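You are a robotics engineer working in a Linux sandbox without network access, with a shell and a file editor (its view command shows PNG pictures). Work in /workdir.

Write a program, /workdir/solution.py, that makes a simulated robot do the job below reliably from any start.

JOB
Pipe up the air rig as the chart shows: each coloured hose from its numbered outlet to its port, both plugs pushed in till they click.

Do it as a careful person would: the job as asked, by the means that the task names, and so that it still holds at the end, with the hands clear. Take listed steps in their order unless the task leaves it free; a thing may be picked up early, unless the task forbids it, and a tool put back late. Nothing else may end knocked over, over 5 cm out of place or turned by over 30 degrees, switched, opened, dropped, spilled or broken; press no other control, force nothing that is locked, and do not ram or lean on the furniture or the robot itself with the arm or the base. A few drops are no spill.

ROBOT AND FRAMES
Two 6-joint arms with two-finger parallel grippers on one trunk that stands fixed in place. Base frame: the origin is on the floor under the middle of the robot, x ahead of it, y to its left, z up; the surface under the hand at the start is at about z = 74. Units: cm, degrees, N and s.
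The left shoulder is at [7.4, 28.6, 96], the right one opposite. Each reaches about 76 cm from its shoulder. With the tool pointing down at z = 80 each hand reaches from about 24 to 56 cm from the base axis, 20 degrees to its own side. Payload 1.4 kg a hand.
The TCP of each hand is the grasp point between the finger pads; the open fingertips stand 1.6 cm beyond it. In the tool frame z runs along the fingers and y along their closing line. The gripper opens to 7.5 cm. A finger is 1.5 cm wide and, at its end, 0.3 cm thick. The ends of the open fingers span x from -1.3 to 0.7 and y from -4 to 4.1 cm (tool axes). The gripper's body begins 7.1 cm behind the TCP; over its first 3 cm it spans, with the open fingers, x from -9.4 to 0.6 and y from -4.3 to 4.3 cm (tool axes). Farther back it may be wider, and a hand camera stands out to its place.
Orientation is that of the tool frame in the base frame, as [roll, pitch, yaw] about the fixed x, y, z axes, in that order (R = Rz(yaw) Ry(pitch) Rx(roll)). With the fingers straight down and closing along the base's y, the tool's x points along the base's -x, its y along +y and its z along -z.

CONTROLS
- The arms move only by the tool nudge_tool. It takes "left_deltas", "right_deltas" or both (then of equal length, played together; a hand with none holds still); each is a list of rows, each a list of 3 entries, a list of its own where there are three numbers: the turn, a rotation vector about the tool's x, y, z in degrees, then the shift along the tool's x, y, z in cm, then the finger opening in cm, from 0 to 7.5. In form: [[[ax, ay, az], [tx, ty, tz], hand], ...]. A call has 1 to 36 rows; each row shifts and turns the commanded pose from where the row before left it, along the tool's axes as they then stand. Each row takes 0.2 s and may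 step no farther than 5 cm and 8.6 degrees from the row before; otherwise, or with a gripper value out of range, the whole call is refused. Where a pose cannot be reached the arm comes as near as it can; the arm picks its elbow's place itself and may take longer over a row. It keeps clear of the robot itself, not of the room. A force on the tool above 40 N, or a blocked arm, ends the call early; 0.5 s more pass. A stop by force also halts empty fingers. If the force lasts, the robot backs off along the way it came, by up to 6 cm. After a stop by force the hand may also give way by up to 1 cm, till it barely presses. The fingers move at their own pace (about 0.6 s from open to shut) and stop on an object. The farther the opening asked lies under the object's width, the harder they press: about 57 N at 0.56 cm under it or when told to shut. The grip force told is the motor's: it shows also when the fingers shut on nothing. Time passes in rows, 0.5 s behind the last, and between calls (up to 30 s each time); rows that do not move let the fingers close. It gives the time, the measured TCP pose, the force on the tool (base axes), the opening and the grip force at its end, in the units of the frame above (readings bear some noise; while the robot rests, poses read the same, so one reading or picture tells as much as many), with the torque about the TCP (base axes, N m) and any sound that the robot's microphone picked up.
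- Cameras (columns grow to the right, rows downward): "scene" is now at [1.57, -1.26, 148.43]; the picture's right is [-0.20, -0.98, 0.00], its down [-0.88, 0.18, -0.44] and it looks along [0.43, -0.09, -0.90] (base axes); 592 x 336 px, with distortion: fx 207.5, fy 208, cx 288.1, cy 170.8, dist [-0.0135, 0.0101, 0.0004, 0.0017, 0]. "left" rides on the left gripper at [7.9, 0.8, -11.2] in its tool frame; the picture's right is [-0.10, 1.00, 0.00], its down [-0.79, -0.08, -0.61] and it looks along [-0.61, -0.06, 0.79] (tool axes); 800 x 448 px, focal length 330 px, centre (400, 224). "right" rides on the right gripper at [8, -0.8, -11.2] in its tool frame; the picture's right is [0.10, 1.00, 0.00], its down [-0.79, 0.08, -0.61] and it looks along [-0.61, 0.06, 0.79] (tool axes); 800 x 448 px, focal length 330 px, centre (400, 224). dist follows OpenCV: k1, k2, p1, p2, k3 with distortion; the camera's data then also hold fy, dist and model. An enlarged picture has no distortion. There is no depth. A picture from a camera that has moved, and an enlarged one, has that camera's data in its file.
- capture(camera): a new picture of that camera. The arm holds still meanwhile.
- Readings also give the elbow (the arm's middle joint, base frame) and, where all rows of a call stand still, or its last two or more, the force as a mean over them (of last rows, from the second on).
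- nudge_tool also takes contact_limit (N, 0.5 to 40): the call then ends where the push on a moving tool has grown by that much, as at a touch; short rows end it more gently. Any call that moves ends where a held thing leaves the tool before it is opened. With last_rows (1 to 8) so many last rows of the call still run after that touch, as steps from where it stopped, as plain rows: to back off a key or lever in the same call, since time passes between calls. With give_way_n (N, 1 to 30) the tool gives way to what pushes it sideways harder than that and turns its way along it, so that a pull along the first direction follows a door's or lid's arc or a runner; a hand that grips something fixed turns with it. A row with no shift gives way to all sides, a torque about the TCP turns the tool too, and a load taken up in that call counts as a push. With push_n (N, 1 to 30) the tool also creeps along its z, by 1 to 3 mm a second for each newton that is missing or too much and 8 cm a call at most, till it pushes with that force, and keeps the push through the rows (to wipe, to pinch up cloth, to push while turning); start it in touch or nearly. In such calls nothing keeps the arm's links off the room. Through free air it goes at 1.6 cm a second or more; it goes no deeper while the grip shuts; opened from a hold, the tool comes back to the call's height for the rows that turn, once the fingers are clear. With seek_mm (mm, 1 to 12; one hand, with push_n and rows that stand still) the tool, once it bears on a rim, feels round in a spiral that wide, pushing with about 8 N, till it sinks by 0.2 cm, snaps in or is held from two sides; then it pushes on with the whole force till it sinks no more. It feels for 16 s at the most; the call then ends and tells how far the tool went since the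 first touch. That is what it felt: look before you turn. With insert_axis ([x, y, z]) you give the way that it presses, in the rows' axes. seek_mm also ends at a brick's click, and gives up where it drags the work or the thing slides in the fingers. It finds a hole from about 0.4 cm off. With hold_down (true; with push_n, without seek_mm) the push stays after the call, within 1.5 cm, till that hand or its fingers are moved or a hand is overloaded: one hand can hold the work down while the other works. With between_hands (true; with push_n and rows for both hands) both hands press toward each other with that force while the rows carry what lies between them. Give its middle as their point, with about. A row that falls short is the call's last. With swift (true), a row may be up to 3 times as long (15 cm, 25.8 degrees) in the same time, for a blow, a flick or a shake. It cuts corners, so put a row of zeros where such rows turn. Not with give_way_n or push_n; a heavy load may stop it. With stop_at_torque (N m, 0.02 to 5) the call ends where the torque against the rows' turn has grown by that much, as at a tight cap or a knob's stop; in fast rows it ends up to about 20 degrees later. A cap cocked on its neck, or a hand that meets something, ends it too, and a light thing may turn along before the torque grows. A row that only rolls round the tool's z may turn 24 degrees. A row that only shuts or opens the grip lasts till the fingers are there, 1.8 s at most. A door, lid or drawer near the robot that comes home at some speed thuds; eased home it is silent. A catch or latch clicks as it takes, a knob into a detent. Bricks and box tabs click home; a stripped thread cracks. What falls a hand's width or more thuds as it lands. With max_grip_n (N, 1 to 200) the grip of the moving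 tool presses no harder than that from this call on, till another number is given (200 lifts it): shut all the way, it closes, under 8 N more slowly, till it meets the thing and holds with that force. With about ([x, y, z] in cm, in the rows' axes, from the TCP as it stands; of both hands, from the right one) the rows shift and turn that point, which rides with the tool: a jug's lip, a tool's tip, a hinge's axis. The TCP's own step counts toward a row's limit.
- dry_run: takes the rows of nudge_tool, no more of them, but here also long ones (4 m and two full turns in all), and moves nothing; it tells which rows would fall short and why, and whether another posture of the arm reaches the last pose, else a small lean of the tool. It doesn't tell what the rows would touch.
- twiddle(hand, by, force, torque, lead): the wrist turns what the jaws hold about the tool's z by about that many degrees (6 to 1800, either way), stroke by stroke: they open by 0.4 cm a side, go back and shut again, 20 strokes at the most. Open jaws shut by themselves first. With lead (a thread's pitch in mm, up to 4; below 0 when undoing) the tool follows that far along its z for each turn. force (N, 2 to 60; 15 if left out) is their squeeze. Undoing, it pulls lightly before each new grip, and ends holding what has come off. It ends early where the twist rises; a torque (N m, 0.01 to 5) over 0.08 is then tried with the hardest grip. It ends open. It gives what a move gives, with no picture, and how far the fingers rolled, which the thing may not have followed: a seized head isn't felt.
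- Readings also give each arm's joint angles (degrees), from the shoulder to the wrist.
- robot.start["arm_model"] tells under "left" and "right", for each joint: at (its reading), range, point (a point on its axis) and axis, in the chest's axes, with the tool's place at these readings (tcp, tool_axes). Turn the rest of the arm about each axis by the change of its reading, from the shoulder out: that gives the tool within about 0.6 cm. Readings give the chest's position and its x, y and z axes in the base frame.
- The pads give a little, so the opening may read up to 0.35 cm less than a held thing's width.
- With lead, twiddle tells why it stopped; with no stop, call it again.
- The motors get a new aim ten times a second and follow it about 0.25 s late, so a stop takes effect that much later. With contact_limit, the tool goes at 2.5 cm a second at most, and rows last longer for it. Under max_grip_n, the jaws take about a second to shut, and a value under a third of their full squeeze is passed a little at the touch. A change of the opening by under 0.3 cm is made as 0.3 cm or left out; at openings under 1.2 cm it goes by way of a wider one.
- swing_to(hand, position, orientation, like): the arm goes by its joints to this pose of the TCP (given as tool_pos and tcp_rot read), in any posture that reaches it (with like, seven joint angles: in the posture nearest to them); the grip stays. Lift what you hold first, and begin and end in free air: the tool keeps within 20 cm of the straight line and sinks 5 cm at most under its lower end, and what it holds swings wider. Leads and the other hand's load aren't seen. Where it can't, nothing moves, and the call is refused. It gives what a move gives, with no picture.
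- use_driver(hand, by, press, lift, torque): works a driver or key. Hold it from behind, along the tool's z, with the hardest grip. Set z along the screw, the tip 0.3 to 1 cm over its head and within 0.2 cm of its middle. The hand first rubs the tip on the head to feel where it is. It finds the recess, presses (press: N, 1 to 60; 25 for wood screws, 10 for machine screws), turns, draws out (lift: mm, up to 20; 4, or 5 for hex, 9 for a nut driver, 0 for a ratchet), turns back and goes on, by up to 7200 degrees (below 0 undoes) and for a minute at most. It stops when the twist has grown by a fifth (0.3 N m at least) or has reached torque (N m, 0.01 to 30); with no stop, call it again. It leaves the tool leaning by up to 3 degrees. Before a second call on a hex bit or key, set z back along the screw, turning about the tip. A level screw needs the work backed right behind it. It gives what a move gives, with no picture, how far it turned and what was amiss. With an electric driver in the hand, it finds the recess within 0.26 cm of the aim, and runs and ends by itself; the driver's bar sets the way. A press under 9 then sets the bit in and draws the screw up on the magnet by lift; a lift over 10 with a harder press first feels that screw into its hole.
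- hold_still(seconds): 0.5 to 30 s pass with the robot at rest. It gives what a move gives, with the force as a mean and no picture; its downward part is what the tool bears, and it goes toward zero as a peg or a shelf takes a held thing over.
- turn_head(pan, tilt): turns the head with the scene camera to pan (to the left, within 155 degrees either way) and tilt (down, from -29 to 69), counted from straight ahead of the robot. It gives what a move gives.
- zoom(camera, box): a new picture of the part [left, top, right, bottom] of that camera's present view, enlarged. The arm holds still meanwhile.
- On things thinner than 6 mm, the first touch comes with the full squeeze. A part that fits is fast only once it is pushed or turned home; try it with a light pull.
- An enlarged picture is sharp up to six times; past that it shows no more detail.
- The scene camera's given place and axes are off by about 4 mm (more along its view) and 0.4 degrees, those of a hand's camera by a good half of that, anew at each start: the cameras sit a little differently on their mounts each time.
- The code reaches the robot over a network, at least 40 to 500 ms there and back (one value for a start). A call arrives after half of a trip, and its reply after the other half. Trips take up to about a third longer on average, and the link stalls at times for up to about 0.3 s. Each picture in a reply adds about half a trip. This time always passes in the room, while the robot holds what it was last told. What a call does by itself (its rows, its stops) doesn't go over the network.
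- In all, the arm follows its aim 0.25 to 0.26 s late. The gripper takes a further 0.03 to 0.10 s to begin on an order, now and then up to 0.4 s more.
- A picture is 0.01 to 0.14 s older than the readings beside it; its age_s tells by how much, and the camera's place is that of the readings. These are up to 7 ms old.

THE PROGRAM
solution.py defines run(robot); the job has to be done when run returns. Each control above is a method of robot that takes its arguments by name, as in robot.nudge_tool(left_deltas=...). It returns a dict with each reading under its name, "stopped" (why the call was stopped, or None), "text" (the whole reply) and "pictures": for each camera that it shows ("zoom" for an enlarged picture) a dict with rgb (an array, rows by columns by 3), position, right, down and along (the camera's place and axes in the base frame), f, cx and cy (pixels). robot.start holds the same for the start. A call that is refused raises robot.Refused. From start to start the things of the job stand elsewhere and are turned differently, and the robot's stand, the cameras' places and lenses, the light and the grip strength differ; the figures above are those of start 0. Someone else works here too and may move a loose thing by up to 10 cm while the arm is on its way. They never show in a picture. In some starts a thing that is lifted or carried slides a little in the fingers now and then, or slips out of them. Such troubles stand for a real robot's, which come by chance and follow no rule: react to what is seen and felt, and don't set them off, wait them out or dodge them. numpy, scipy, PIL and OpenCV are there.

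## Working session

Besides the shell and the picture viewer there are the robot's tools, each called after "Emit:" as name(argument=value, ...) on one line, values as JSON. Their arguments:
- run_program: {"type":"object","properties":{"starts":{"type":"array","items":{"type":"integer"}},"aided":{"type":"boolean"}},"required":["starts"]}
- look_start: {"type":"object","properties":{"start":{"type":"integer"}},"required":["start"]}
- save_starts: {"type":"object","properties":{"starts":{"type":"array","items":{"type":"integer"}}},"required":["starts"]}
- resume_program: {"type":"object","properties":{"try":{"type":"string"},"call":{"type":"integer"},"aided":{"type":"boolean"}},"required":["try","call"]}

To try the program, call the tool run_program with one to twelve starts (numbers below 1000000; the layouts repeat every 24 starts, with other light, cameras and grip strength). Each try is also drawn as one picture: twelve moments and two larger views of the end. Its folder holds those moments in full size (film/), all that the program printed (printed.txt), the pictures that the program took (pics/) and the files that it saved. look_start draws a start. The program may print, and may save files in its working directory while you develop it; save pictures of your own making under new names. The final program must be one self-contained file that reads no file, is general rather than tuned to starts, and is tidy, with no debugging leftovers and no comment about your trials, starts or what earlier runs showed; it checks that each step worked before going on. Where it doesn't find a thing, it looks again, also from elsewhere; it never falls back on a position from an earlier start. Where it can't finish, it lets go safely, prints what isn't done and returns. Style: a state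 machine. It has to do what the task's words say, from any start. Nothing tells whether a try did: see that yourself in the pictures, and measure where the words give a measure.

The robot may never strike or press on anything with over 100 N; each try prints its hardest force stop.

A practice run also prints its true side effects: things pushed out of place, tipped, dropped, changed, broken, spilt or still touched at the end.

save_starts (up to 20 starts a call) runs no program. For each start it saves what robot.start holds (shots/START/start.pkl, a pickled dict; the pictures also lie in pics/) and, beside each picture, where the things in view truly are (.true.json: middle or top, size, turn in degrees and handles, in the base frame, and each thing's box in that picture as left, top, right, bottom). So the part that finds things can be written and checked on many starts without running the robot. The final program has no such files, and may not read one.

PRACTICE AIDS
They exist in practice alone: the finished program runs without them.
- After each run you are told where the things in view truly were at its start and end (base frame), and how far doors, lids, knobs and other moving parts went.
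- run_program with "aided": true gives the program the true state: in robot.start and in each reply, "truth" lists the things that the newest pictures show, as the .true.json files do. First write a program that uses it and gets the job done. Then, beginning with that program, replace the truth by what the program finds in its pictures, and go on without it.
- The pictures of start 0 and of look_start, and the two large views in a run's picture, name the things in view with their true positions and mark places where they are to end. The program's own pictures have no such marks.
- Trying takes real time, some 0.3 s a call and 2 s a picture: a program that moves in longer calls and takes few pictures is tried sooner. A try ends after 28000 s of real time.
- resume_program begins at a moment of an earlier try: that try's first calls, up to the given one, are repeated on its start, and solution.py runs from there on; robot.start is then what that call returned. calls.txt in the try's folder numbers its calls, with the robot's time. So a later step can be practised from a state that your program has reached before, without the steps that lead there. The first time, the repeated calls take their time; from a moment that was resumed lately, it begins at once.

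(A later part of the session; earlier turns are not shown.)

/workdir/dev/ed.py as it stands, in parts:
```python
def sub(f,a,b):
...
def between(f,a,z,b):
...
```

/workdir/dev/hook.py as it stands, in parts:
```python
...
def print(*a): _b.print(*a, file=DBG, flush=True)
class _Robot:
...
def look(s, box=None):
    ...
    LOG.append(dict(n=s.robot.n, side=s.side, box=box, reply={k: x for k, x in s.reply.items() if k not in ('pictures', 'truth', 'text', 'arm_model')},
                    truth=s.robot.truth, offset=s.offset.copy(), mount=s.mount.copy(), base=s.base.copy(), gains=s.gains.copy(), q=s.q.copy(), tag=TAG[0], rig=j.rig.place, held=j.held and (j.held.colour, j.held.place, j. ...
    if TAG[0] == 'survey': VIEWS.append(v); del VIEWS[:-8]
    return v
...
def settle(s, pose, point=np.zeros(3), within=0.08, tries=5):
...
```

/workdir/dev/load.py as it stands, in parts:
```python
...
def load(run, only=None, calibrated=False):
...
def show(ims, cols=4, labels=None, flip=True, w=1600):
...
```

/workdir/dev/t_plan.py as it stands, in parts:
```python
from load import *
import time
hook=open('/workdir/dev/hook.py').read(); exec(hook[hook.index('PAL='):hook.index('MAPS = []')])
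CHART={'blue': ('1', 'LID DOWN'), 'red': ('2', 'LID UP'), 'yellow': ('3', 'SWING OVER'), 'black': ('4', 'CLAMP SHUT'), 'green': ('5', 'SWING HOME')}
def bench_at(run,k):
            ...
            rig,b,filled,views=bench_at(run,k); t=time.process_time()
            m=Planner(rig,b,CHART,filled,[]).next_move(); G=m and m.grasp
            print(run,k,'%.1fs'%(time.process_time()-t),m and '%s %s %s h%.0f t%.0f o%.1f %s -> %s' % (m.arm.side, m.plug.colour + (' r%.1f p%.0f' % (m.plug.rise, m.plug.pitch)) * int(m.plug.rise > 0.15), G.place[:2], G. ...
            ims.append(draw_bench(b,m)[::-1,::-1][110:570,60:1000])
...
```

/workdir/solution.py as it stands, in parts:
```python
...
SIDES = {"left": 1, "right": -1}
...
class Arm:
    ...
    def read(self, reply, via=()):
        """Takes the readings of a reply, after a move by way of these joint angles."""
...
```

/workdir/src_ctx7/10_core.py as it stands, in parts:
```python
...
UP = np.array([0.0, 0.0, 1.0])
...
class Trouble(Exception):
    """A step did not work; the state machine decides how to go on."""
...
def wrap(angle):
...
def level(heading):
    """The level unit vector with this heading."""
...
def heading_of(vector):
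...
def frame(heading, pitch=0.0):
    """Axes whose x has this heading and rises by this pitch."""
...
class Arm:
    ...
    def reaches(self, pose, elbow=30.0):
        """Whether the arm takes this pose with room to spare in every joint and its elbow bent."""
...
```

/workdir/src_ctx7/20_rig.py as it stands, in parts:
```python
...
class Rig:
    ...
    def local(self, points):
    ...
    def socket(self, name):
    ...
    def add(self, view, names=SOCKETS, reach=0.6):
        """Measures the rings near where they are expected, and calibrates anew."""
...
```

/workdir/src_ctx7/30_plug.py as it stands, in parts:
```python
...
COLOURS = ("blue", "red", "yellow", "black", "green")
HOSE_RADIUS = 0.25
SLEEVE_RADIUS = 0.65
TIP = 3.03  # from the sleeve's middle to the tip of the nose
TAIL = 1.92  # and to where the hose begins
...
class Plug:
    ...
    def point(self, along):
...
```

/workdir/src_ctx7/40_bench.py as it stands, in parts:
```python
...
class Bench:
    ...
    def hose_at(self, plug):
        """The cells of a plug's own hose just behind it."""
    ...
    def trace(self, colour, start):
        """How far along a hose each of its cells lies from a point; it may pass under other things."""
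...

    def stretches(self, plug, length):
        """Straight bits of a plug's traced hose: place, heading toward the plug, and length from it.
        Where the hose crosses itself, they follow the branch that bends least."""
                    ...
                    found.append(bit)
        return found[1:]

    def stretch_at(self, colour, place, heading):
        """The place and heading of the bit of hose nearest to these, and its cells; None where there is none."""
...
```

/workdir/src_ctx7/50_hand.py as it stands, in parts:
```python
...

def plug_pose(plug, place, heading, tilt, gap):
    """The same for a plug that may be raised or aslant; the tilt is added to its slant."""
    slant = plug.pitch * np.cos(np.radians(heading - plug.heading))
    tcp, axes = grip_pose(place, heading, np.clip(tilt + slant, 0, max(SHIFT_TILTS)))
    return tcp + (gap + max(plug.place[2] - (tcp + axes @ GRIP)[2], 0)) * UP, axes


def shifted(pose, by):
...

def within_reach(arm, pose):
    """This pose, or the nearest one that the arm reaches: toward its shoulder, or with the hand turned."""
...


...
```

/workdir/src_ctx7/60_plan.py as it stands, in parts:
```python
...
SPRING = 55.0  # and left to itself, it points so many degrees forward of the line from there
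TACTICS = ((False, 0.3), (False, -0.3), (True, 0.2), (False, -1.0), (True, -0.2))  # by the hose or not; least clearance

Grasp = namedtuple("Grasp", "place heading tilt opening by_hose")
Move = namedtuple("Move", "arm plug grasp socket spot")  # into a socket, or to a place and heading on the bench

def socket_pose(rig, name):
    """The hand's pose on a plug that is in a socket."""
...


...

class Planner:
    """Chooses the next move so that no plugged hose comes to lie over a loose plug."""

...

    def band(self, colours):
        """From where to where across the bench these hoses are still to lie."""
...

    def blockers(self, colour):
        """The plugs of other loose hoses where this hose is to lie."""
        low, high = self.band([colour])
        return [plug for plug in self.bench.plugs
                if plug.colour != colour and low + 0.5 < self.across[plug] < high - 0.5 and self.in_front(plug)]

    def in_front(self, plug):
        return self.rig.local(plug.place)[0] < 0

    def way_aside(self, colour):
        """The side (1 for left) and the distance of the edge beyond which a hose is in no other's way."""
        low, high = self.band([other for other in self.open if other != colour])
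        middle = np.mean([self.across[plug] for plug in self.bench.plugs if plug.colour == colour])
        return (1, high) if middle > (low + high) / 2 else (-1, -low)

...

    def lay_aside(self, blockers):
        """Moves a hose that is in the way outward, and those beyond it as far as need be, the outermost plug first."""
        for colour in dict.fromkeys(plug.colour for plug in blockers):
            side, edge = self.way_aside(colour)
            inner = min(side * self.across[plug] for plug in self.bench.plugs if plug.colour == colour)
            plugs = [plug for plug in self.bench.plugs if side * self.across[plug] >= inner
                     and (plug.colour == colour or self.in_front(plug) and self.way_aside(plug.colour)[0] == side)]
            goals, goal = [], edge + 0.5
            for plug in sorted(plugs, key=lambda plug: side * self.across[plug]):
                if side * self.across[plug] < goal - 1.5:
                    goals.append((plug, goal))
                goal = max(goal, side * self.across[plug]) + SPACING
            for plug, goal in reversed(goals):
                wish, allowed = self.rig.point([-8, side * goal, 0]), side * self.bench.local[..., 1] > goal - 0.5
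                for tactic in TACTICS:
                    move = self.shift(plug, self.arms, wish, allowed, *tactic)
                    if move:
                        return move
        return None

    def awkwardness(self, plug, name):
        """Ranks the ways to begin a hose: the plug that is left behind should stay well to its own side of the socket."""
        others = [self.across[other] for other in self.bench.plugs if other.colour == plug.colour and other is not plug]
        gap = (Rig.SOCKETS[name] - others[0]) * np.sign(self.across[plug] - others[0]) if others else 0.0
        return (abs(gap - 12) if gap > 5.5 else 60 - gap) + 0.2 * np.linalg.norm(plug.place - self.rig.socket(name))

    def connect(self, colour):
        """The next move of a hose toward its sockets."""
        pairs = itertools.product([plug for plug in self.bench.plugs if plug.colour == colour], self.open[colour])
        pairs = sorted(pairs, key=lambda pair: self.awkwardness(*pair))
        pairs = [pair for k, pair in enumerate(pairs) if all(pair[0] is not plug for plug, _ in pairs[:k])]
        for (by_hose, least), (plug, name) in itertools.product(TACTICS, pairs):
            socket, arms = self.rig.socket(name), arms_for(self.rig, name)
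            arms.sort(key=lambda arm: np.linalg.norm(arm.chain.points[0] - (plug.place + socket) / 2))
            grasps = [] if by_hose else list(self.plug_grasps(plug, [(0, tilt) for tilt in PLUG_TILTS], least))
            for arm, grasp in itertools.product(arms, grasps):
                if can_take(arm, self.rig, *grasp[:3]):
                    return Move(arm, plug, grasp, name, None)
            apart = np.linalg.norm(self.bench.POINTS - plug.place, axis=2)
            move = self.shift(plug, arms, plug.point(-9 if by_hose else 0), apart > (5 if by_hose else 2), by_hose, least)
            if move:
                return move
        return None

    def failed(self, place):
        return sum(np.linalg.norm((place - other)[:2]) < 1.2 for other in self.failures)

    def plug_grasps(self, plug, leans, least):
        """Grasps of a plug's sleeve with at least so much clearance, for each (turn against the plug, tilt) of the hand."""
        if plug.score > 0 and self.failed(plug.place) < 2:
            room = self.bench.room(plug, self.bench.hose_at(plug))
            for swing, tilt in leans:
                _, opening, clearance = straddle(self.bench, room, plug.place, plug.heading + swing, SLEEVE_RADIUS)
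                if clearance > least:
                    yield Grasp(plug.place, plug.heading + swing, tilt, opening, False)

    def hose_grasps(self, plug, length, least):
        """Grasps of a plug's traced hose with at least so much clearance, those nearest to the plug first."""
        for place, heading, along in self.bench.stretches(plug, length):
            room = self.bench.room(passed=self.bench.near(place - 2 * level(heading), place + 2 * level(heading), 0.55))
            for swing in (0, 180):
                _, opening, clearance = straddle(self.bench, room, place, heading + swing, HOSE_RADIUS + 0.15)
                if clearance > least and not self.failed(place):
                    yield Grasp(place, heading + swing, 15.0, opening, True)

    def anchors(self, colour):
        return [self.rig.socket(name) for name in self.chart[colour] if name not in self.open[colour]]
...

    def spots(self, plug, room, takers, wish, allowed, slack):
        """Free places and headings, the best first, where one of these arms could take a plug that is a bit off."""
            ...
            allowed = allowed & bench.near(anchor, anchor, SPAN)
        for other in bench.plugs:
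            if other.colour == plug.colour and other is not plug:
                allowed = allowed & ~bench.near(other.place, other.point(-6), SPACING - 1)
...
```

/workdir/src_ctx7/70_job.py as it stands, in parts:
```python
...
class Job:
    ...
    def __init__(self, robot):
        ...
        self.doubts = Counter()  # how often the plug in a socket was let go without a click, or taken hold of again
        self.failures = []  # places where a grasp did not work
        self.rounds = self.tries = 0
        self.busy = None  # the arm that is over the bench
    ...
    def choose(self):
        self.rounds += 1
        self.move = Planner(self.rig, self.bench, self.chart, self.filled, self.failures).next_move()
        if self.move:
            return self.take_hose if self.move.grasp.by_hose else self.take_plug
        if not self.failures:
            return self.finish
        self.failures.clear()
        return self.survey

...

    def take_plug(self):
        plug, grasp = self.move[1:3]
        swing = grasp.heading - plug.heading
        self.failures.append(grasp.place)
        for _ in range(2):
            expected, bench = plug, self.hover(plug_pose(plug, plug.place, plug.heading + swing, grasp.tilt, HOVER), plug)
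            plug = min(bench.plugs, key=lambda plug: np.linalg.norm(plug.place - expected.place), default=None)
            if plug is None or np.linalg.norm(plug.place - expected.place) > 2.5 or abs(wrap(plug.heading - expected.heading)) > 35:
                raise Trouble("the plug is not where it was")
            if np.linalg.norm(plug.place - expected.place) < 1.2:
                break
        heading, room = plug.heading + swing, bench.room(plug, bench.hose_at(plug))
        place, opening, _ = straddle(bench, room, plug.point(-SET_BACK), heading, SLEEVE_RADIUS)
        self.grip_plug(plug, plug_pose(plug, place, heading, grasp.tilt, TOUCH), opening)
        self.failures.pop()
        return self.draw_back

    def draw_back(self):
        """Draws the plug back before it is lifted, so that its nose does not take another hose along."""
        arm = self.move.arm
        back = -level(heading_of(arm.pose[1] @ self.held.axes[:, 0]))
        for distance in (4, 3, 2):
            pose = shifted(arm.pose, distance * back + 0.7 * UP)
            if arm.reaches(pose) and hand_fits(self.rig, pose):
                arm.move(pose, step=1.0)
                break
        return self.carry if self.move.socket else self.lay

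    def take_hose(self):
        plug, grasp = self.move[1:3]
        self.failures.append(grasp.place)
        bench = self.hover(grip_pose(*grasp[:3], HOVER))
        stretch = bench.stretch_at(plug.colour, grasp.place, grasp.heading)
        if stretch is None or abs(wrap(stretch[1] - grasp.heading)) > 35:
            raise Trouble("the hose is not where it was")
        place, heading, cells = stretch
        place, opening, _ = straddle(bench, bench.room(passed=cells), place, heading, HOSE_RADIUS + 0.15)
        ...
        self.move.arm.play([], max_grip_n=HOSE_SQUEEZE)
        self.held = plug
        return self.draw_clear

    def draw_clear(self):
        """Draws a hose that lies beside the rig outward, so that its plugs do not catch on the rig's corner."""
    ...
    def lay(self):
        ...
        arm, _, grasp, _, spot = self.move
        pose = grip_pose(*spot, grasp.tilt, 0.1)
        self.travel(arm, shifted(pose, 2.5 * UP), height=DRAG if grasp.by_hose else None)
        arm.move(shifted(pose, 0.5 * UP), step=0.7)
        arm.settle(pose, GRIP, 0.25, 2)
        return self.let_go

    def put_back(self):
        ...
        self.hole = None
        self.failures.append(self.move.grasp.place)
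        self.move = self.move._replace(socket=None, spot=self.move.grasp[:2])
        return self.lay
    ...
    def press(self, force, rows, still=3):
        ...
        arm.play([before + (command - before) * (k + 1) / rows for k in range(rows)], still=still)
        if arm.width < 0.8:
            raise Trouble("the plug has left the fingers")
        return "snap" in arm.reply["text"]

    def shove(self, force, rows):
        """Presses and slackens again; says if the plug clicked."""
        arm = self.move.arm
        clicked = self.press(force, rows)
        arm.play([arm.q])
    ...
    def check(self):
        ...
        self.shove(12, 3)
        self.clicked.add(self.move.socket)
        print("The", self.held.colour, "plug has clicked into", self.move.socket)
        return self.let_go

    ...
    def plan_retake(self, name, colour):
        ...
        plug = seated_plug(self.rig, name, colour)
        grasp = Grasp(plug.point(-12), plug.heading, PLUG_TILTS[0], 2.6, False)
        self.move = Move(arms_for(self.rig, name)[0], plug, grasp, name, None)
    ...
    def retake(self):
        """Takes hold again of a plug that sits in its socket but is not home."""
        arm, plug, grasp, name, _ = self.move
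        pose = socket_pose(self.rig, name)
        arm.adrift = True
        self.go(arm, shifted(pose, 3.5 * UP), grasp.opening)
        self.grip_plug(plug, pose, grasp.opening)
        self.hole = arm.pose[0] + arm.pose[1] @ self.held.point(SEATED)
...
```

```bash
cd /workdir/dev && cat > /tmp/e1.py <<'E'
from ed import *
# ---- handling
sub('50_hand.py','''def plug_pose(plug, place, heading, tilt, gap):
    """The same for a plug that may be raised or aslant; the tilt is added to its slant."""
    slant = plug.pitch * np.cos(np.radians(heading - plug.heading))
    tcp, axes = grip_pose(place, heading, np.clip(tilt + slant, 0, max(SHIFT_TILTS)))
    return tcp + (gap + max(plug.place[2] - (tcp + axes @ GRIP)[2], 0)) * UP, axes
''','''def plug_pose(arm, plug, place, heading, tilt, gap):
    """The same for a plug that may be raised or aslant; the hand follows its slant as far as the arm allows."""
    slant = plug.pitch * np.cos(np.radians(heading - plug.heading))
    poses = [grip_pose(place, heading, np.clip(tilt + share * slant, 0, max(SHIFT_TILTS))) for share in (1, 0.5, 0)]
    tcp, axes = next(filter(arm.reaches, poses), poses[-1])
    return tcp + (gap + max(plug.place[2] - (tcp + axes @ GRIP)[2], 0)) * UP, axes
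''')
sub('50_hand.py','''def within_reach(arm, pose):''','''def straddle_plug(bench, room, plug, heading):
    """The same for a plug's sleeve, which is wider between fingers that stand askew to it."""
    skew = np.radians(heading - plug.heading)
    return straddle(bench, room, plug.point(-SET_BACK), heading, (SLEEVE_RADIUS + 0.5 * abs(np.sin(skew))) / abs(np.cos(skew)))


def within_reach(arm, pose):''')
# ---- planner
between('60_plan.py','TACTICS = ','Grasp = namedtuple','''STRAIGHT, ASKEW = (0, 180), (-25, 25, -45, 45)  # turns of the hand against a plug

Tactic = namedtuple("Tactic", "by_hose clearance swings")
TACTICS = (Tactic(False, 0.3, STRAIGHT), Tactic(False, -0.3, STRAIGHT), Tactic(True, 0.2, STRAIGHT),
           Tactic(False, 0.0, ASKEW), Tactic(False, -1.0, STRAIGHT), Tactic(True, -0.2, STRAIGHT))
''')
sub('60_plan.py','Grasp = namedtuple("Grasp", "place heading tilt opening by_hose")','Grasp = namedtuple("Grasp", "place heading tilt by_hose")')
between('60_plan.py','class Planner:','    def band(self','''class Setbacks:
    """What has not worked so far."""

    def __init__(self):
        self.places = []  # of grasps that failed or are used up
        self.drags = Counter()  # how often each hose has been dragged since a plug of it went in
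        self.snagged = set()  # hoses that have held their plug back

    def at(self, place):
        return sum(np.linalg.norm((place - other)[:2]) < 1.2 for other in self.places)


class Planner:
    """Chooses the next move so that no plugged hose comes to lie over a loose plug."""

    def __init__(self, rig, bench, chart, filled, setbacks):
        self.rig, self.bench, self.chart, self.setbacks = rig, bench, chart, setbacks
        self.arms = list(rig.arms.values())
        self.across = {plug: rig.local(plug.place)[1] for plug in bench.plugs}
        self.open = {colour: [name for name in names if name not in filled] for colour, names in chart.items()}
        self.open = {colour: names for colour, names in self.open.items() if names}

    def next_move(self):
        snagged = [plug for plug in self.bench.plugs if plug.colour in self.setbacks.snagged]
        move = first_of(self.haul(plug, least) for least in (0.2, -0.2) for plug in snagged)
        for colour in dict.fromkeys(order[0] for order in sorted(itertools.permutations(self.open), key=self.effort)):
            blockers = self.blockers(colour)
            move = move or (self.lay_aside(blockers) if blockers else self.bring_forward(colour) or self.connect(colour))
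        return move or first_of(map(self.connect, self.open))

    def plugs_of(self, colour):
        return [plug for plug in self.bench.plugs if plug.colour == colour]

''')
sub('60_plan.py','''def socket_pose(rig, name):''','''def first_of(moves):
    return next(filter(None, moves), None)


def socket_pose(rig, name):''')
between('60_plan.py','    def blockers(self','    def way_aside','''    def blockers(self, colour):
        """The plugs of other loose hoses that lie where this hose is to lie, or whose hoses lead there from beside the rig."""
        low, high = self.band([colour])
        depth, across = self.bench.local[..., 0], self.bench.local[..., 1]
        there = Counter(self.bench.map[(across > low) & (across < high) & (depth < -1) & (depth > -14)].tolist())
        return [plug for plug in self.bench.plugs if plug.colour != colour
                and (low + 0.5 < self.across[plug] < high - 0.5 if self.in_front(plug) else there[COLOURS.index(plug.colour)] > 20)]

    def in_front(self, plug):
        return self.rig.local(plug.place)[0] < 0

''')
sub('60_plan.py','for plug in self.bench.plugs if plug.colour == colour])\n        return (1, high)','for plug in self.plugs_of(colour)])\n        return (1, high)')
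between('60_plan.py','    def lay_aside(self','    def awkwardness','''    def lay_aside(self, blockers):
        """Moves a hose that is in the way outward, and those beyond it as far as need be, the outermost plug first."""
        for colour in dict.fromkeys(plug.colour for plug in blockers):
            side, edge = self.way_aside(colour)
            inner = min(side * self.across[plug] for plug in self.plugs_of(colour))
            plugs = [plug for plug in self.bench.plugs if side * self.across[plug] >= inner
                     and (plug.colour == colour or self.in_front(plug) and self.way_aside(plug.colour)[0] == side)]
            goals, goal = [], edge + 0.5
            for plug in sorted(plugs, key=lambda plug: side * self.across[plug]):
                if side * self.across[plug] < goal - 1.5 or not self.in_front(plug):
                    goals.append((plug, side * max(goal, side * self.across[plug])))
                goal = max(goal, side * self.across[plug]) + SPACING
            move = first_of(self.lay_beyond(plug, goal, side) for plug, goal in reversed(goals))
            if move:
                return move
        return None

    def bring_forward(self, colour):
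        """Lays the plugs of a loose hose in front of the rig, so that none is dragged round its corner later."""
        behind = [plug for plug in self.plugs_of(colour) if len(self.open[colour]) == 2 and not self.in_front(plug)]
        return first_of(self.lay_beyond(plug, self.across[plug], np.sign(self.across[plug]))
                        for plug in sorted(behind, key=lambda plug: (plug.score == 0, -abs(self.across[plug]))))

    def lay_beyond(self, plug, across, side):
        """A move that lays a plug in front of the rig, so far to the left or beyond that on one side."""
        wish, allowed = self.rig.point([-8, across, 0]), side * (self.bench.local[..., 1] - across) > -0.5
        return first_of(self.shift(plug, self.arms, wish, allowed, tactic) for tactic in TACTICS)

''')
between('60_plan.py','    def connect(self','    def spots(self','''    def connect(self, colour):
        """The next move of a hose toward its sockets."""
        pairs = sorted(itertools.product(self.plugs_of(colour), self.open[colour]), key=lambda pair: self.awkwardness(*pair))
        pairs = [pair for k, pair in enumerate(pairs) if all(pair[0] is not plug for plug, _ in pairs[:k])]
        return first_of(self.advance(plug, name, tactic) for tactic in TACTICS for plug, name in pairs)

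    def advance(self, plug, name, tactic):
        """A move that takes a plug to its socket, or else to where it can be taken for that."""
        middle = (plug.place + self.rig.socket(name)) / 2
        arms = sorted(arms_for(self.rig, name), key=lambda arm: np.linalg.norm(arm.chain.points[0] - middle))
        apart = np.linalg.norm(self.bench.POINTS - plug.place, axis=2)
        if tactic.by_hose:
            return self.shift(plug, arms, plug.point(-9), apart > 5, tactic)
        grasps = self.plug_grasps(plug, set(tactic.swings) & {0}, PLUG_TILTS, tactic.clearance)
        for arm, grasp in itertools.product(arms, grasps):
            if can_take(arm, self.rig, *grasp[:3]):
                return Move(arm, plug, grasp, name, None)
        return self.shift(plug, arms, plug.place, apart > 2, tactic)

    def plug_grasps(self, plug, swings, tilts, least):
        """Grasps of a plug's sleeve with at least so much clearance, for these turns and tilts of the hand."""
        if plug.score > 0 and self.setbacks.at(plug.place) < 2:
            room = self.bench.room(plug, self.bench.hose_at(plug))
            for swing in swings:
                if straddle_plug(self.bench, room, plug, plug.heading + swing)[2] > least:
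                    yield from (Grasp(plug.place, plug.heading + swing, tilt, False) for tilt in tilts)

    def hose_grasps(self, plug, length, least):
        """Grasps of a plug's traced hose with at least so much clearance, those nearest to the plug first."""
        for place, heading in self.bench.stretches(plug, length):
            room = self.bench.room(passed=self.bench.near(place - 2 * level(heading), place + 2 * level(heading), 0.55))
            for swing in STRAIGHT:
                clearance = straddle(self.bench, room, place, heading + swing, HOSE_RADIUS + 0.15)[2]
                if clearance > least and not self.setbacks.at(place):
                    yield Grasp(place, heading + swing, 15.0, True)

    def anchors(self, colour):
        return [self.rig.socket(name) for name in self.chart[colour] if name not in self.open[colour]]

    def haul(self, plug, least, pull=15.0):
        """A long, straight drag of a hose, which draws its plug out of where it is caught."""
        bench = self.bench
        length = bench.trace(plug.colour, plug.point(-TAIL))
        free = (bench.room(plug, np.isfinite(length)) > 1.0) & (bench.local[..., 0] < -7) & (bench.local[..., 0] > NEAR_EDGE)
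        for grasp, arm in itertools.product(self.hose_grasps(plug, length, least), self.arms):
            if not can_take(arm, self.rig, *grasp[:3]):
                continue
            places, near = bench.POINTS[::6, ::6][free[::6, ::6]], np.linalg.norm(grasp.place - plug.place)
            for anchor in self.anchors(plug.colour):
                places = places[np.linalg.norm(places - anchor, axis=1) < 0.8 * (HOSE_LENGTH - near)]
            gains = np.linalg.norm(places - plug.place, axis=1) - near
            costs = np.abs(gains - pull) + 0.5 * np.linalg.norm(places - grasp.place, axis=1)
            for k, swing in itertools.product(np.argsort(costs), (0, -35, 35, -70, 70)):
                if gains[k] > 5 and can_take(arm, self.rig, places[k], grasp.heading + swing, grasp.tilt):
                    return Move(arm, plug, grasp, None, (places[k], grasp.heading + swing))
        return None

    def shift(self, plug, takers, wish, allowed, tactic):
        """A move that lays a plug near a wished place, where one of these arms can take it to plug it in."""
        if tactic.by_hose and plug.score == 0 and self.rig.local(plug.place)[0] < NEAR_EDGE:
            return self.haul(plug, tactic.clearance, 25.0)  # it hangs over the edge
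        if tactic.by_hose and self.setbacks.drags[plug.colour] % 3 == 2:
            return self.haul(plug, tactic.clearance)
        length = self.bench.trace(plug.colour, plug.point(-TAIL))
        grasps = (self.hose_grasps(plug, length, tactic.clearance) if tactic.by_hose
                  else self.plug_grasps(plug, tactic.swings, SHIFT_TILTS, tactic.clearance))
        room = self.bench.room(plug, self.bench.hose_at(plug) | (length < 20))
        spots = self.spots(plug, room, takers, wish, allowed, 4.0 if tactic.by_hose else 2.0)
        arms = sorted(self.arms, key=lambda arm: np.linalg.norm(arm.chain.points[0] - plug.place))
        for grasp in grasps:
            lying = plug.heading if tactic.by_hose or tactic.swings is STRAIGHT else grasp.heading
            for arm in (arm for arm in arms if can_take(arm, self.rig, *grasp[:3])):
                spots, untried = itertools.tee(spots)
                for place, heading in itertools.islice(untried, 400):
                    swing = heading - lying
                    spot = place + frame(swing) @ (grasp.place - plug.place), grasp.heading + swing
                    if self.rig.local(spot[0])[0] > NEAR_EDGE and can_take(arm, self.rig, *spot, grasp.tilt):
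                        return Move(arm, plug, grasp, None, spot)
        return None

''')
sub('60_plan.py','others = [self.across[other] for other in self.bench.plugs if other.colour == plug.colour and other is not plug]','others = [self.across[other] for other in self.plugs_of(plug.colour) if other is not plug]')
sub('60_plan.py','''        for other in bench.plugs:
            if other.colour == plug.colour and other is not plug:''','''        for other in self.plugs_of(plug.colour):
            if other is not plug:''')
sub('30_plug.py','HOSE_RADIUS = 0.25\n','HOSE_RADIUS = 0.25\nHOSE_LENGTH = 40.0\n')
sub('40_bench.py','''place, heading toward the plug, and length from it.''','''place, and heading toward the plug.''')
sub('40_bench.py','        return found[1:]\n','        return [bit[:2] for bit in found[1:]]\n')
# ---- job
J='70_job.py'
sub(J,'        self.failures = []  # places where a grasp did not work\n','        self.setbacks = Setbacks()\n')
sub(J,'self.filled, self.failures).next_move()','self.filled, self.setbacks).next_move()')
sub(J,'''        if not self.failures:
            return self.finish
        self.failures.clear()
''','''        if not self.setbacks.places:
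            return self.finish
        self.setbacks = Setbacks()
''')
between(J,'    def take_plug(self):','    def take_hose','''    def take_plug(self):
        arm, plug, grasp = self.move[:3]
        swing = grasp.heading - plug.heading
        self.setbacks.places.append(grasp.place)
        for _ in range(2):
            expected = plug
            bench = self.hover(plug_pose(arm, plug, plug.place, plug.heading + swing, grasp.tilt, HOVER), plug)
            plug = min(bench.plugs, key=lambda plug: np.linalg.norm(plug.place - expected.place), default=None)
            moved = np.linalg.norm(plug.place - expected.place) if plug else np.inf
            if moved > 2.5 or abs(wrap(plug.heading - expected.heading)) > 35:
                raise Trouble("the plug is not where it was")
            if moved < 1.2:
                break
        heading = plug.heading + swing
        place, opening, _ = straddle_plug(bench, bench.room(plug, bench.hose_at(plug)), plug, heading)
        self.grip_plug(plug, plug_pose(arm, plug, place, heading, grasp.tilt, TOUCH), opening)
        return self.draw_back

    def check_grip(self):
        if self.move.arm.width < 0.8:
            raise Trouble("the plug has left the fingers")

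    def draw_back(self):
        """Draws the plug back before it is lifted, so that its nose does not take another hose along."""
        arm = self.move.arm
        back = -level(heading_of(arm.pose[1] @ self.held.axes[:, 0]))
        for distance in (4, 3, 2):
            pose = shifted(arm.pose, distance * back + 0.7 * UP)
            if arm.reaches(pose) and hand_fits(self.rig, pose):
                arm.move(pose, step=1.0)
                break
        self.check_grip()
        self.setbacks.places.pop()
        return self.carry if self.move.socket else self.lay

''')
sub(J,'''        plug, grasp = self.move[1:3]
        self.failures.append(grasp.place)
''','''        plug, grasp = self.move[1:3]
        self.setbacks.places.append(grasp.place)
''')
sub(J,'''        self.held = plug
        return self.draw_clear''','''        self.held = plug
        self.setbacks.drags[plug.colour] += 1
        self.setbacks.snagged.discard(plug.colour)
        return self.draw_clear''')
sub(J,'''        pose = grip_pose(*spot, grasp.tilt, 0.1)
        self.travel(arm, shifted(pose, 2.5 * UP), height=DRAG if grasp.by_hose else None)
        arm.move(shifted(pose, 0.5 * UP), step=0.7)
        arm.settle(pose, GRIP, 0.25, 2)
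''','''        pose = grip_pose(*spot, grasp.tilt, 0.3)
        self.travel(arm, shifted(pose, 2.5 * UP), height=DRAG if grasp.by_hose else None)
        arm.move(pose, step=0.7)
''')
sub(J,'        self.failures.append(self.move.grasp.place)\n','        self.setbacks.places.append(self.move.grasp.place)\n')
sub(J,'''        if arm.width < 0.8:
            raise Trouble("the plug has left the fingers")
        return "snap"''','''        self.check_grip()
        return "snap"''')
sub(J,'''        if arm.width < 0.8:
            raise Trouble("the plug has left the fingers")
        if self.tries >= len(self.AIMS):
            return self.put_back
        miss = self.stroke(-1.5)
        if self.tries == 0:
            self.lead -= miss
''','''        self.check_grip()
        if self.tries >= len(self.AIMS):
            return self.put_back
        miss = self.stroke(-1.5)
        if self.tries == 0:
            self.lead -= miss
        if np.linalg.norm(self.lead) > 1.3:
            print("The", self.held.colour, "hose is caught on something.")
            self.setbacks.snagged.add(self.held.colour)
            return self.put_back
''')
sub(J,'''        self.clicked.add(self.move.socket)
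        print(''','''        self.clicked.add(self.move.socket)
        self.setbacks.drags[self.held.colour] = 0
        print(''')
sub(J,'PLUG_TILTS[0], 2.6, False)','PLUG_TILTS[0], False)')
sub(J,'''        arm, plug, grasp, name, _ = self.move
        pose = socket_pose''','''        arm, plug, _, name, _ = self.move
        pose = socket_pose''')
sub(J,'shifted(pose, 3.5 * UP), grasp.opening)\n        self.grip_plug(plug, pose, grasp.opening)','shifted(pose, 3.5 * UP), 2.6)\n        self.grip_plug(plug, pose, 2.6)')
H='/workdir/dev/hook.py'
sub(H,'failures=list(j.failures)','failures=list(j.setbacks.places), clicked=set(j.clicked)')
sub(H,"t%.0f o%.1f %s -> %s' % (m.arm.side","t%.0f %s -> %s' % (m.arm.side"); sub(H,'G.tilt, G.opening, ','G.tilt, ')
T='/workdir/dev/t_plan.py'
sub(T,"t%.0f o%.1f %s","t%.0f %s"); sub(T,'G.tilt, G.opening, ','G.tilt, ')
sub(T,"m=Planner(rig,b,CHART,filled,[])","S=Setbacks(); S.snagged=set(os.environ.get('SNAG','').split()); S.drags=Counter({c:int(os.environ.get('DRAGS',0)) for c in COLOURS}); m=Planner(rig,b,CHART,filled,S)"); sub(T,'import time','import time,os')
E
PYTHONPATH=. python /tmp/e1.py && grep -n "failures\|\.opening" ../src/*.py | grep -v "self.opening\|view.opening\|arm.opening"; grep -h "poke 0" ../runs/0{29,30,31}_*/dbg.txt | sed 's/.*lead \[//; s/\]//' | awk '{n=sqrt($1*$1+$2*$2); c[int(n*10)]++} END{for(i in c) print i/10,c[i]}' | sort -n | tr '\n' ';'; OMP_NUM_THREADS=1 python t_plan.py 031_start47:0,3,10,13 031_start38:0 031_start24:0 031_start34:0 029_start14:11,13
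```

```text
0 9;0.1 47;0.2 99;0.3 62;0.4 33;0.5 12;0.6 1;0.7 1;1.4 1;1.5 1;1.6 1;1.8 1;2.2 1;2.4 1;031_start47 0 0.5s left yellow [51.69 37.18] h35 t30  -> (array([39., 37.]), 30) []
031_start47 3 0.4s left blue [43.45  4.53] h-1 t35  -> 1 []
031_start47 10 0.1s left yellow [51.6  37.48] h35 t30  -> (array([39., 37.]), 30) []
031_start47 13 1.1s None []
031_start38 0 0.5s left black [43.1  23.55] h8 t30  -> (array([40., 33.]), 0) []
031_start24 0 0.5s left yellow [40.85 18.9 ] h2 t30  -> (array([40., 39.]), 0) []
031_start34 0 0.5s left yellow [48.36 28.  ] h14 t30  -> (array([46., 34.]), 15) []
029_start14 11 0.6s right green [ 40.22 -24.21] h-11 t15 HOSE -> (array([ 29.57, -18.6 ]), -36) []
029_start14 13 0.4s right green [ 36.29 -21.96] h12 t15 HOSE -> (array([ 31.04, -21.46]), -21) []
```

View /workdir/v/a.png

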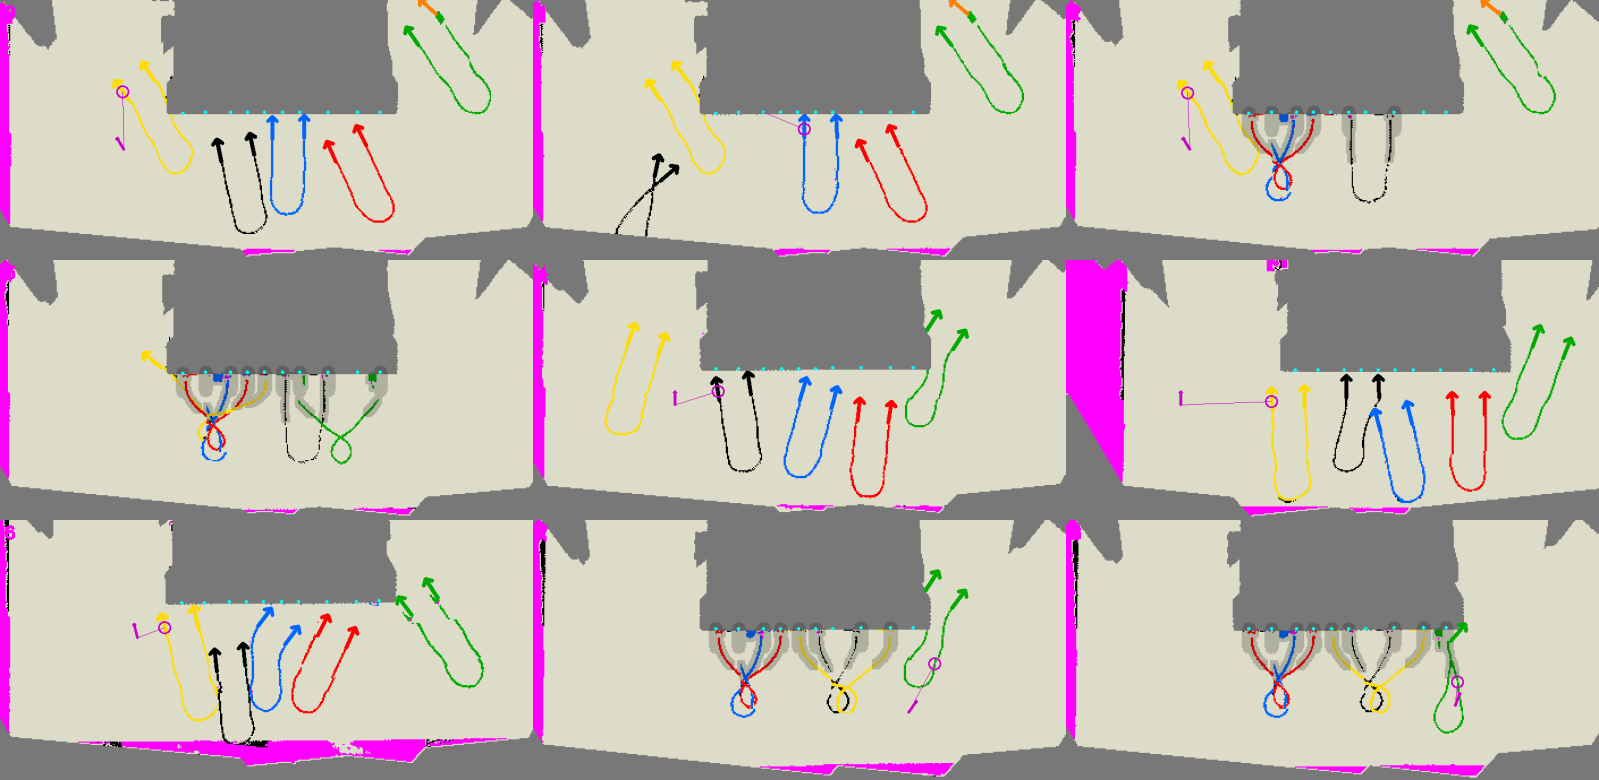

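```bash
cd /workdir/dev && cat > t_none.py <<'E'
from t_plan import *
run,k=sys.argv[1],int(sys.argv[2])
rig,b,filled,views=bench_at(run,k)
P=Planner(rig,b,CHART,filled,Setbacks())
for plug in b.plugs:
    print(plug.colour,plug.place,plug.heading,plug.score,P.open,rig.local(plug.place))
    room=b.room(plug,b.hose_at(plug))
    for sw in (0,-25,-45,-60):
        print(sw,straddle_plug(b,room,plug,plug.heading+sw))
        for t in SHIFT_TILTS:
            pose=grip_pose(plug.place,plug.heading+sw,t); print('   t',t,'fits',[hand_fits(rig,pose,m) for m in (0.3,0,-0.5,-1)],[a.reaches(pose) for a in P.arms])
show([v.rgb for v in views[-4:]],2)
E
OMP_NUM_THREADS=1 python t_none.py 031_start47 13
```

```text
yellow [49.62 30.32 74.65] 50.87238394630559 0.5674165440885034 {'yellow': ['SWING OVER']} [ 2.52 24.42 -2.9 ]
0 (array([49.53, 30.2 , 74.65]), np.float64(3.0), np.float64(0.45499998331069946))
   t 30.0 fits [False, False, False, False] [np.True_, False]
   t 35.0 fits [False, False, False, False] [np.True_, False]
   t 39.0 fits [False, False, False, False] [np.True_, False]
   t 10.0 fits [False, False, False, False] [np.True_, False]
-25 (array([49.46, 30.34, 74.65]), np.float64(3.300698952806238), np.float64(0.4049999713897705))
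   t 30.0 fits [False, False, False, False] [np.True_, False]
   t 35.0 fits [False, False, False, False] [np.True_, False]
   t 39.0 fits [False, False, False, False] [np.True_, False]
   t 10.0 fits [False, False, False, False] [np.True_, False]
-45 (array([49.5 , 30.45, 74.65]), np.float64(4.038477631085024), np.float64(0.20499999821186066))
   t 30.0 fits [False, False, False, False] [np.True_, False]
   t 35.0 fits [False, False, False, False] [np.True_, False]
   t 39.0 fits [False, False, False, False] [np.True_, False]
   t 10.0 fits [False, False, False, False] [np.True_, False]
-60 (array([49.58, 30.55, 74.65]), np.float64(5.332050807568876), np.float64(-0.04500000178813934))
   t 30.0 fits [False, False, False, False] [np.True_, False]
   t 35.0 fits [False, False, False, False] [np.True_, False]
   t 39.0 fits [False, False, False, False] [np.True_, False]
   t 10.0 fits [False, False, False, False] [np.True_, False]
```

View /workdir/v/a.png

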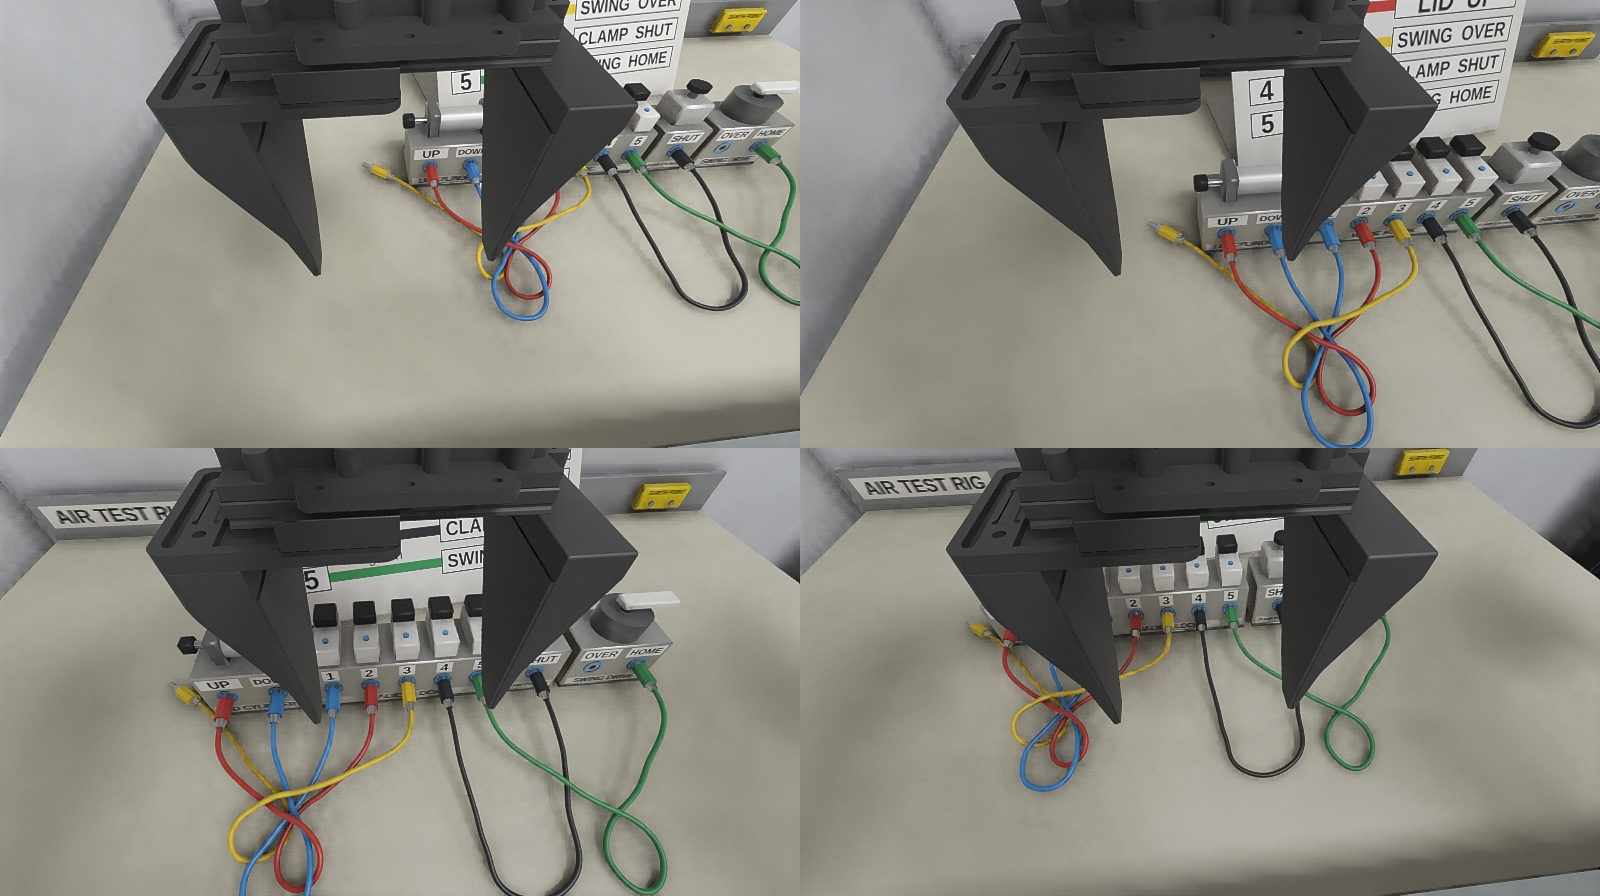

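```bash
cd /workdir/dev && cat > /tmp/e2.py <<'E'
from ed import *
between('40_bench.py','    def stretches(self','    def stretch_at','''    def bits(self, length, along):
        """The straight bits of a hose at some length from its plug: their places, and their headings toward the plug."""
        count, parts = cv2.connectedComponents(np.uint8(np.abs(length - along) < 1.3))
        for part in range(1, count):
            points, lengths = self.POINTS[parts == part], length[parts == part]
            if len(points) >= 10:
                spread, ways = np.linalg.eigh(np.cov(points[:, :2].T))
                if spread[0] < 0.3 ** 2 and spread[1] > 0.55 ** 2:
                    way = -ways[:, 1] * np.sign(np.cov(points[:, :2] @ ways[:, 1], lengths)[0, 1])
                    yield points.mean(axis=0), heading_of(way)

    def stretches(self, plug):
        """The straight bits along a plug's hose. Where the hose crosses itself, they follow the branch that bends least."""
        length, heading, last = self.trace(plug.colour, plug.point(-TAIL)), plug.heading, 0.0
        for along in np.arange(2.5, 30):
            bit = min(self.bits(length, along), key=lambda bit: abs(wrap(bit[1] - heading)), default=None)
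            if bit and abs(wrap(bit[1] - heading)) < 20 + 12 * (along - last):
                heading, last = bit[1], along
                yield bit

    def any_stretches(self, plug):
        """The straight bits of a hose wherever they lie, the nearest to its plug first."""
        own = (self.map == COLOURS.index(plug.colour)) & ~self.fixed
        apart = np.where(own, np.linalg.norm(self.POINTS - plug.place, axis=2), np.inf)
        return [bit for along in np.arange(3.5, 35) for bit in self.bits(apart, along)]

''')
P='60_plan.py'
sub(P,'''self.haul(plug, least) for least in (0.2, -0.2) for plug in snagged)''','''self.haul(plug, self.bench.stretches(plug), least) for least in (0.2, -0.2) for plug in snagged)''')
sub(P,'''        return move or first_of(map(self.connect, self.open))
''','''        move = move or first_of(map(self.connect, self.open))
        return move or first_of(self.haul(plug, self.bench.any_stretches(plug), least)
                                for least in (0.2, -0.2, -0.6) for plug in self.bench.plugs)
''')
sub(P,'''    def hose_grasps(self, plug, length, least):
        """Grasps of a plug's traced hose with at least so much clearance, those nearest to the plug first."""
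        for place, heading in self.bench.stretches(plug, length):''','''    def hose_grasps(self, stretches, least):
        """Grasps of these bits of a hose with at least so much clearance."""
        for place, heading in stretches:''')
between(P,'    def haul(self','        for grasp, arm in','''    def haul(self, plug, stretches, least, pull=15.0):
        """A long, straight drag of a hose, which draws its plug out of where it is caught."""
        bench, depth = self.bench, self.bench.local[..., 0]
        free = (bench.room(plug, bench.map == COLOURS.index(plug.colour)) > 1.0) & (depth < -7) & (depth > NEAR_EDGE)
''')
sub(P,'itertools.product(self.hose_grasps(plug, length, least), self.arms)','itertools.product(self.hose_grasps(stretches, least), self.arms)')
between(P,'        if tactic.by_hose and plug.score == 0','        spots = self.spots(','''        stretches = self.bench.stretches(plug)
        if tactic.by_hose and plug.score == 0 and self.rig.local(plug.place)[0] < NEAR_EDGE:
            return self.haul(plug, stretches, tactic.clearance, 25.0)  # it hangs over the edge
        if tactic.by_hose and self.setbacks.drags[plug.colour] % 3 == 2:
            return self.haul(plug, stretches, tactic.clearance)
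        grasps = (self.hose_grasps(stretches, tactic.clearance) if tactic.by_hose
                  else self.plug_grasps(plug, tactic.swings, SHIFT_TILTS, tactic.clearance))
        room = self.bench.room(plug, self.bench.hose_at(plug) | (self.bench.trace(plug.colour, plug.point(-TAIL)) < 20))
''')
sub('70_job.py','np.linalg.norm(self.lead) > 1.3','np.linalg.norm(self.lead) > 1.1')
E
PYTHONPATH=. python /tmp/e2.py; cat > resume.py <<'E'

# ---- resume hook
_RUN, _K = open('/workdir/dev/resume.txt').read().split()
_D = pickle.load(open(f'/workdir/runs/{_RUN}/log.pkl', 'rb')); _L = [l for l in _D['log'] if l['k'] == int(_K) and l['tag'] == 'survey']
_rinit = _Robot.__init__
def _ri(s, robot):
    _rinit(s, robot); s.start = dict(_D['start'], **{k: v for k, v in robot.start.items() if k != 'arm_model'})
    s.start['arm_model'] = _D['start']['arm_model']
_Robot.__init__ = _ri
def _find(s):
    for side, a in s.arms.items():
        l = [l for l in _L if l['side'] == side][-1]
        a.offset, a.mount, a.base, a.gains, a.adrift = l['offset'], l['mount'], l['base'], l['gains'], True
    s.rig.place = _L[-1]['rig']; s.calibrated = set(SIDES); s.clicked = set(_L[-1]['filled']); s.busy = s.arms[_L[-1]['side']]
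    s.chart = {'blue': ('1', 'LID DOWN'), 'red': ('2', 'LID UP'), 'yellow': ('3', 'SWING OVER'), 'black': ('4', 'CLAMP SHUT'), 'green': ('5', 'SWING HOME')}
    s.clicked = set([l for l in _D['log'] if l['k'] == int(_K) + 1][0]['filled'])
    return s.survey
Job.find_rig = _find; Job.MOST_ROUNDS = 18
E
cat > r.sh <<'E'
cd /workdir && echo "$1 $2" > dev/resume.txt && cat src/*.py dev/hook.py dev/resume.py | sed "s#open('/workdir/dev/resume.txt').read()#'$1 $2'#" > solution.py && grep "^#$2 " runs/$1/dbg.txt
E
OMP_NUM_THREADS=1 python t_plan.py 031_start47:13 030_start18:12 029_start14:14; cp ../v/a.png ../v/b.png;  SNAG=blue OMP_NUM_THREADS=1 python t_plan.py 031_start46:8,9,12,14; python -c "
import cv2,numpy as np
a,b=cv2.imread('/workdir/v/a.png'),cv2.imread('/workdir/v/b.png'); cv2.imwrite('/workdir/v/a.png',np.vstack([b,a]))"
```

```text
031_start47 13 1.4s left yellow [35.17 20.01] h-29 t15 HOSE -> (array([30.5,  4. ]), -29) []
030_start18 12 0.0s right black [ 40.84 -14.02] h-60 t30  -> CLAMP SHUT []
029_start14 14 0.2s right green [ 36.15 -17.35] h-31 t15 HOSE -> (array([ 28.8 , -18.09]), -49) []
031_start46 8 0.2s left blue [36.19 -4.01] h-12 t15 HOSE -> (array([23. ,  2.5]), -82) []
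031_start46 9 0.2s left blue [35.61 -3.81] h-17 t15 HOSE -> (array([23.,  4.]), -87) []
031_start46 12 0.2s left blue [33.5  -2.62] h-26 t15 HOSE -> (array([23. ,  8.5]), -96) []
031_start46 14 0.2s left blue [33.4  -3.56] h-32 t15 HOSE -> (array([23.,  7.]), -102) []
```

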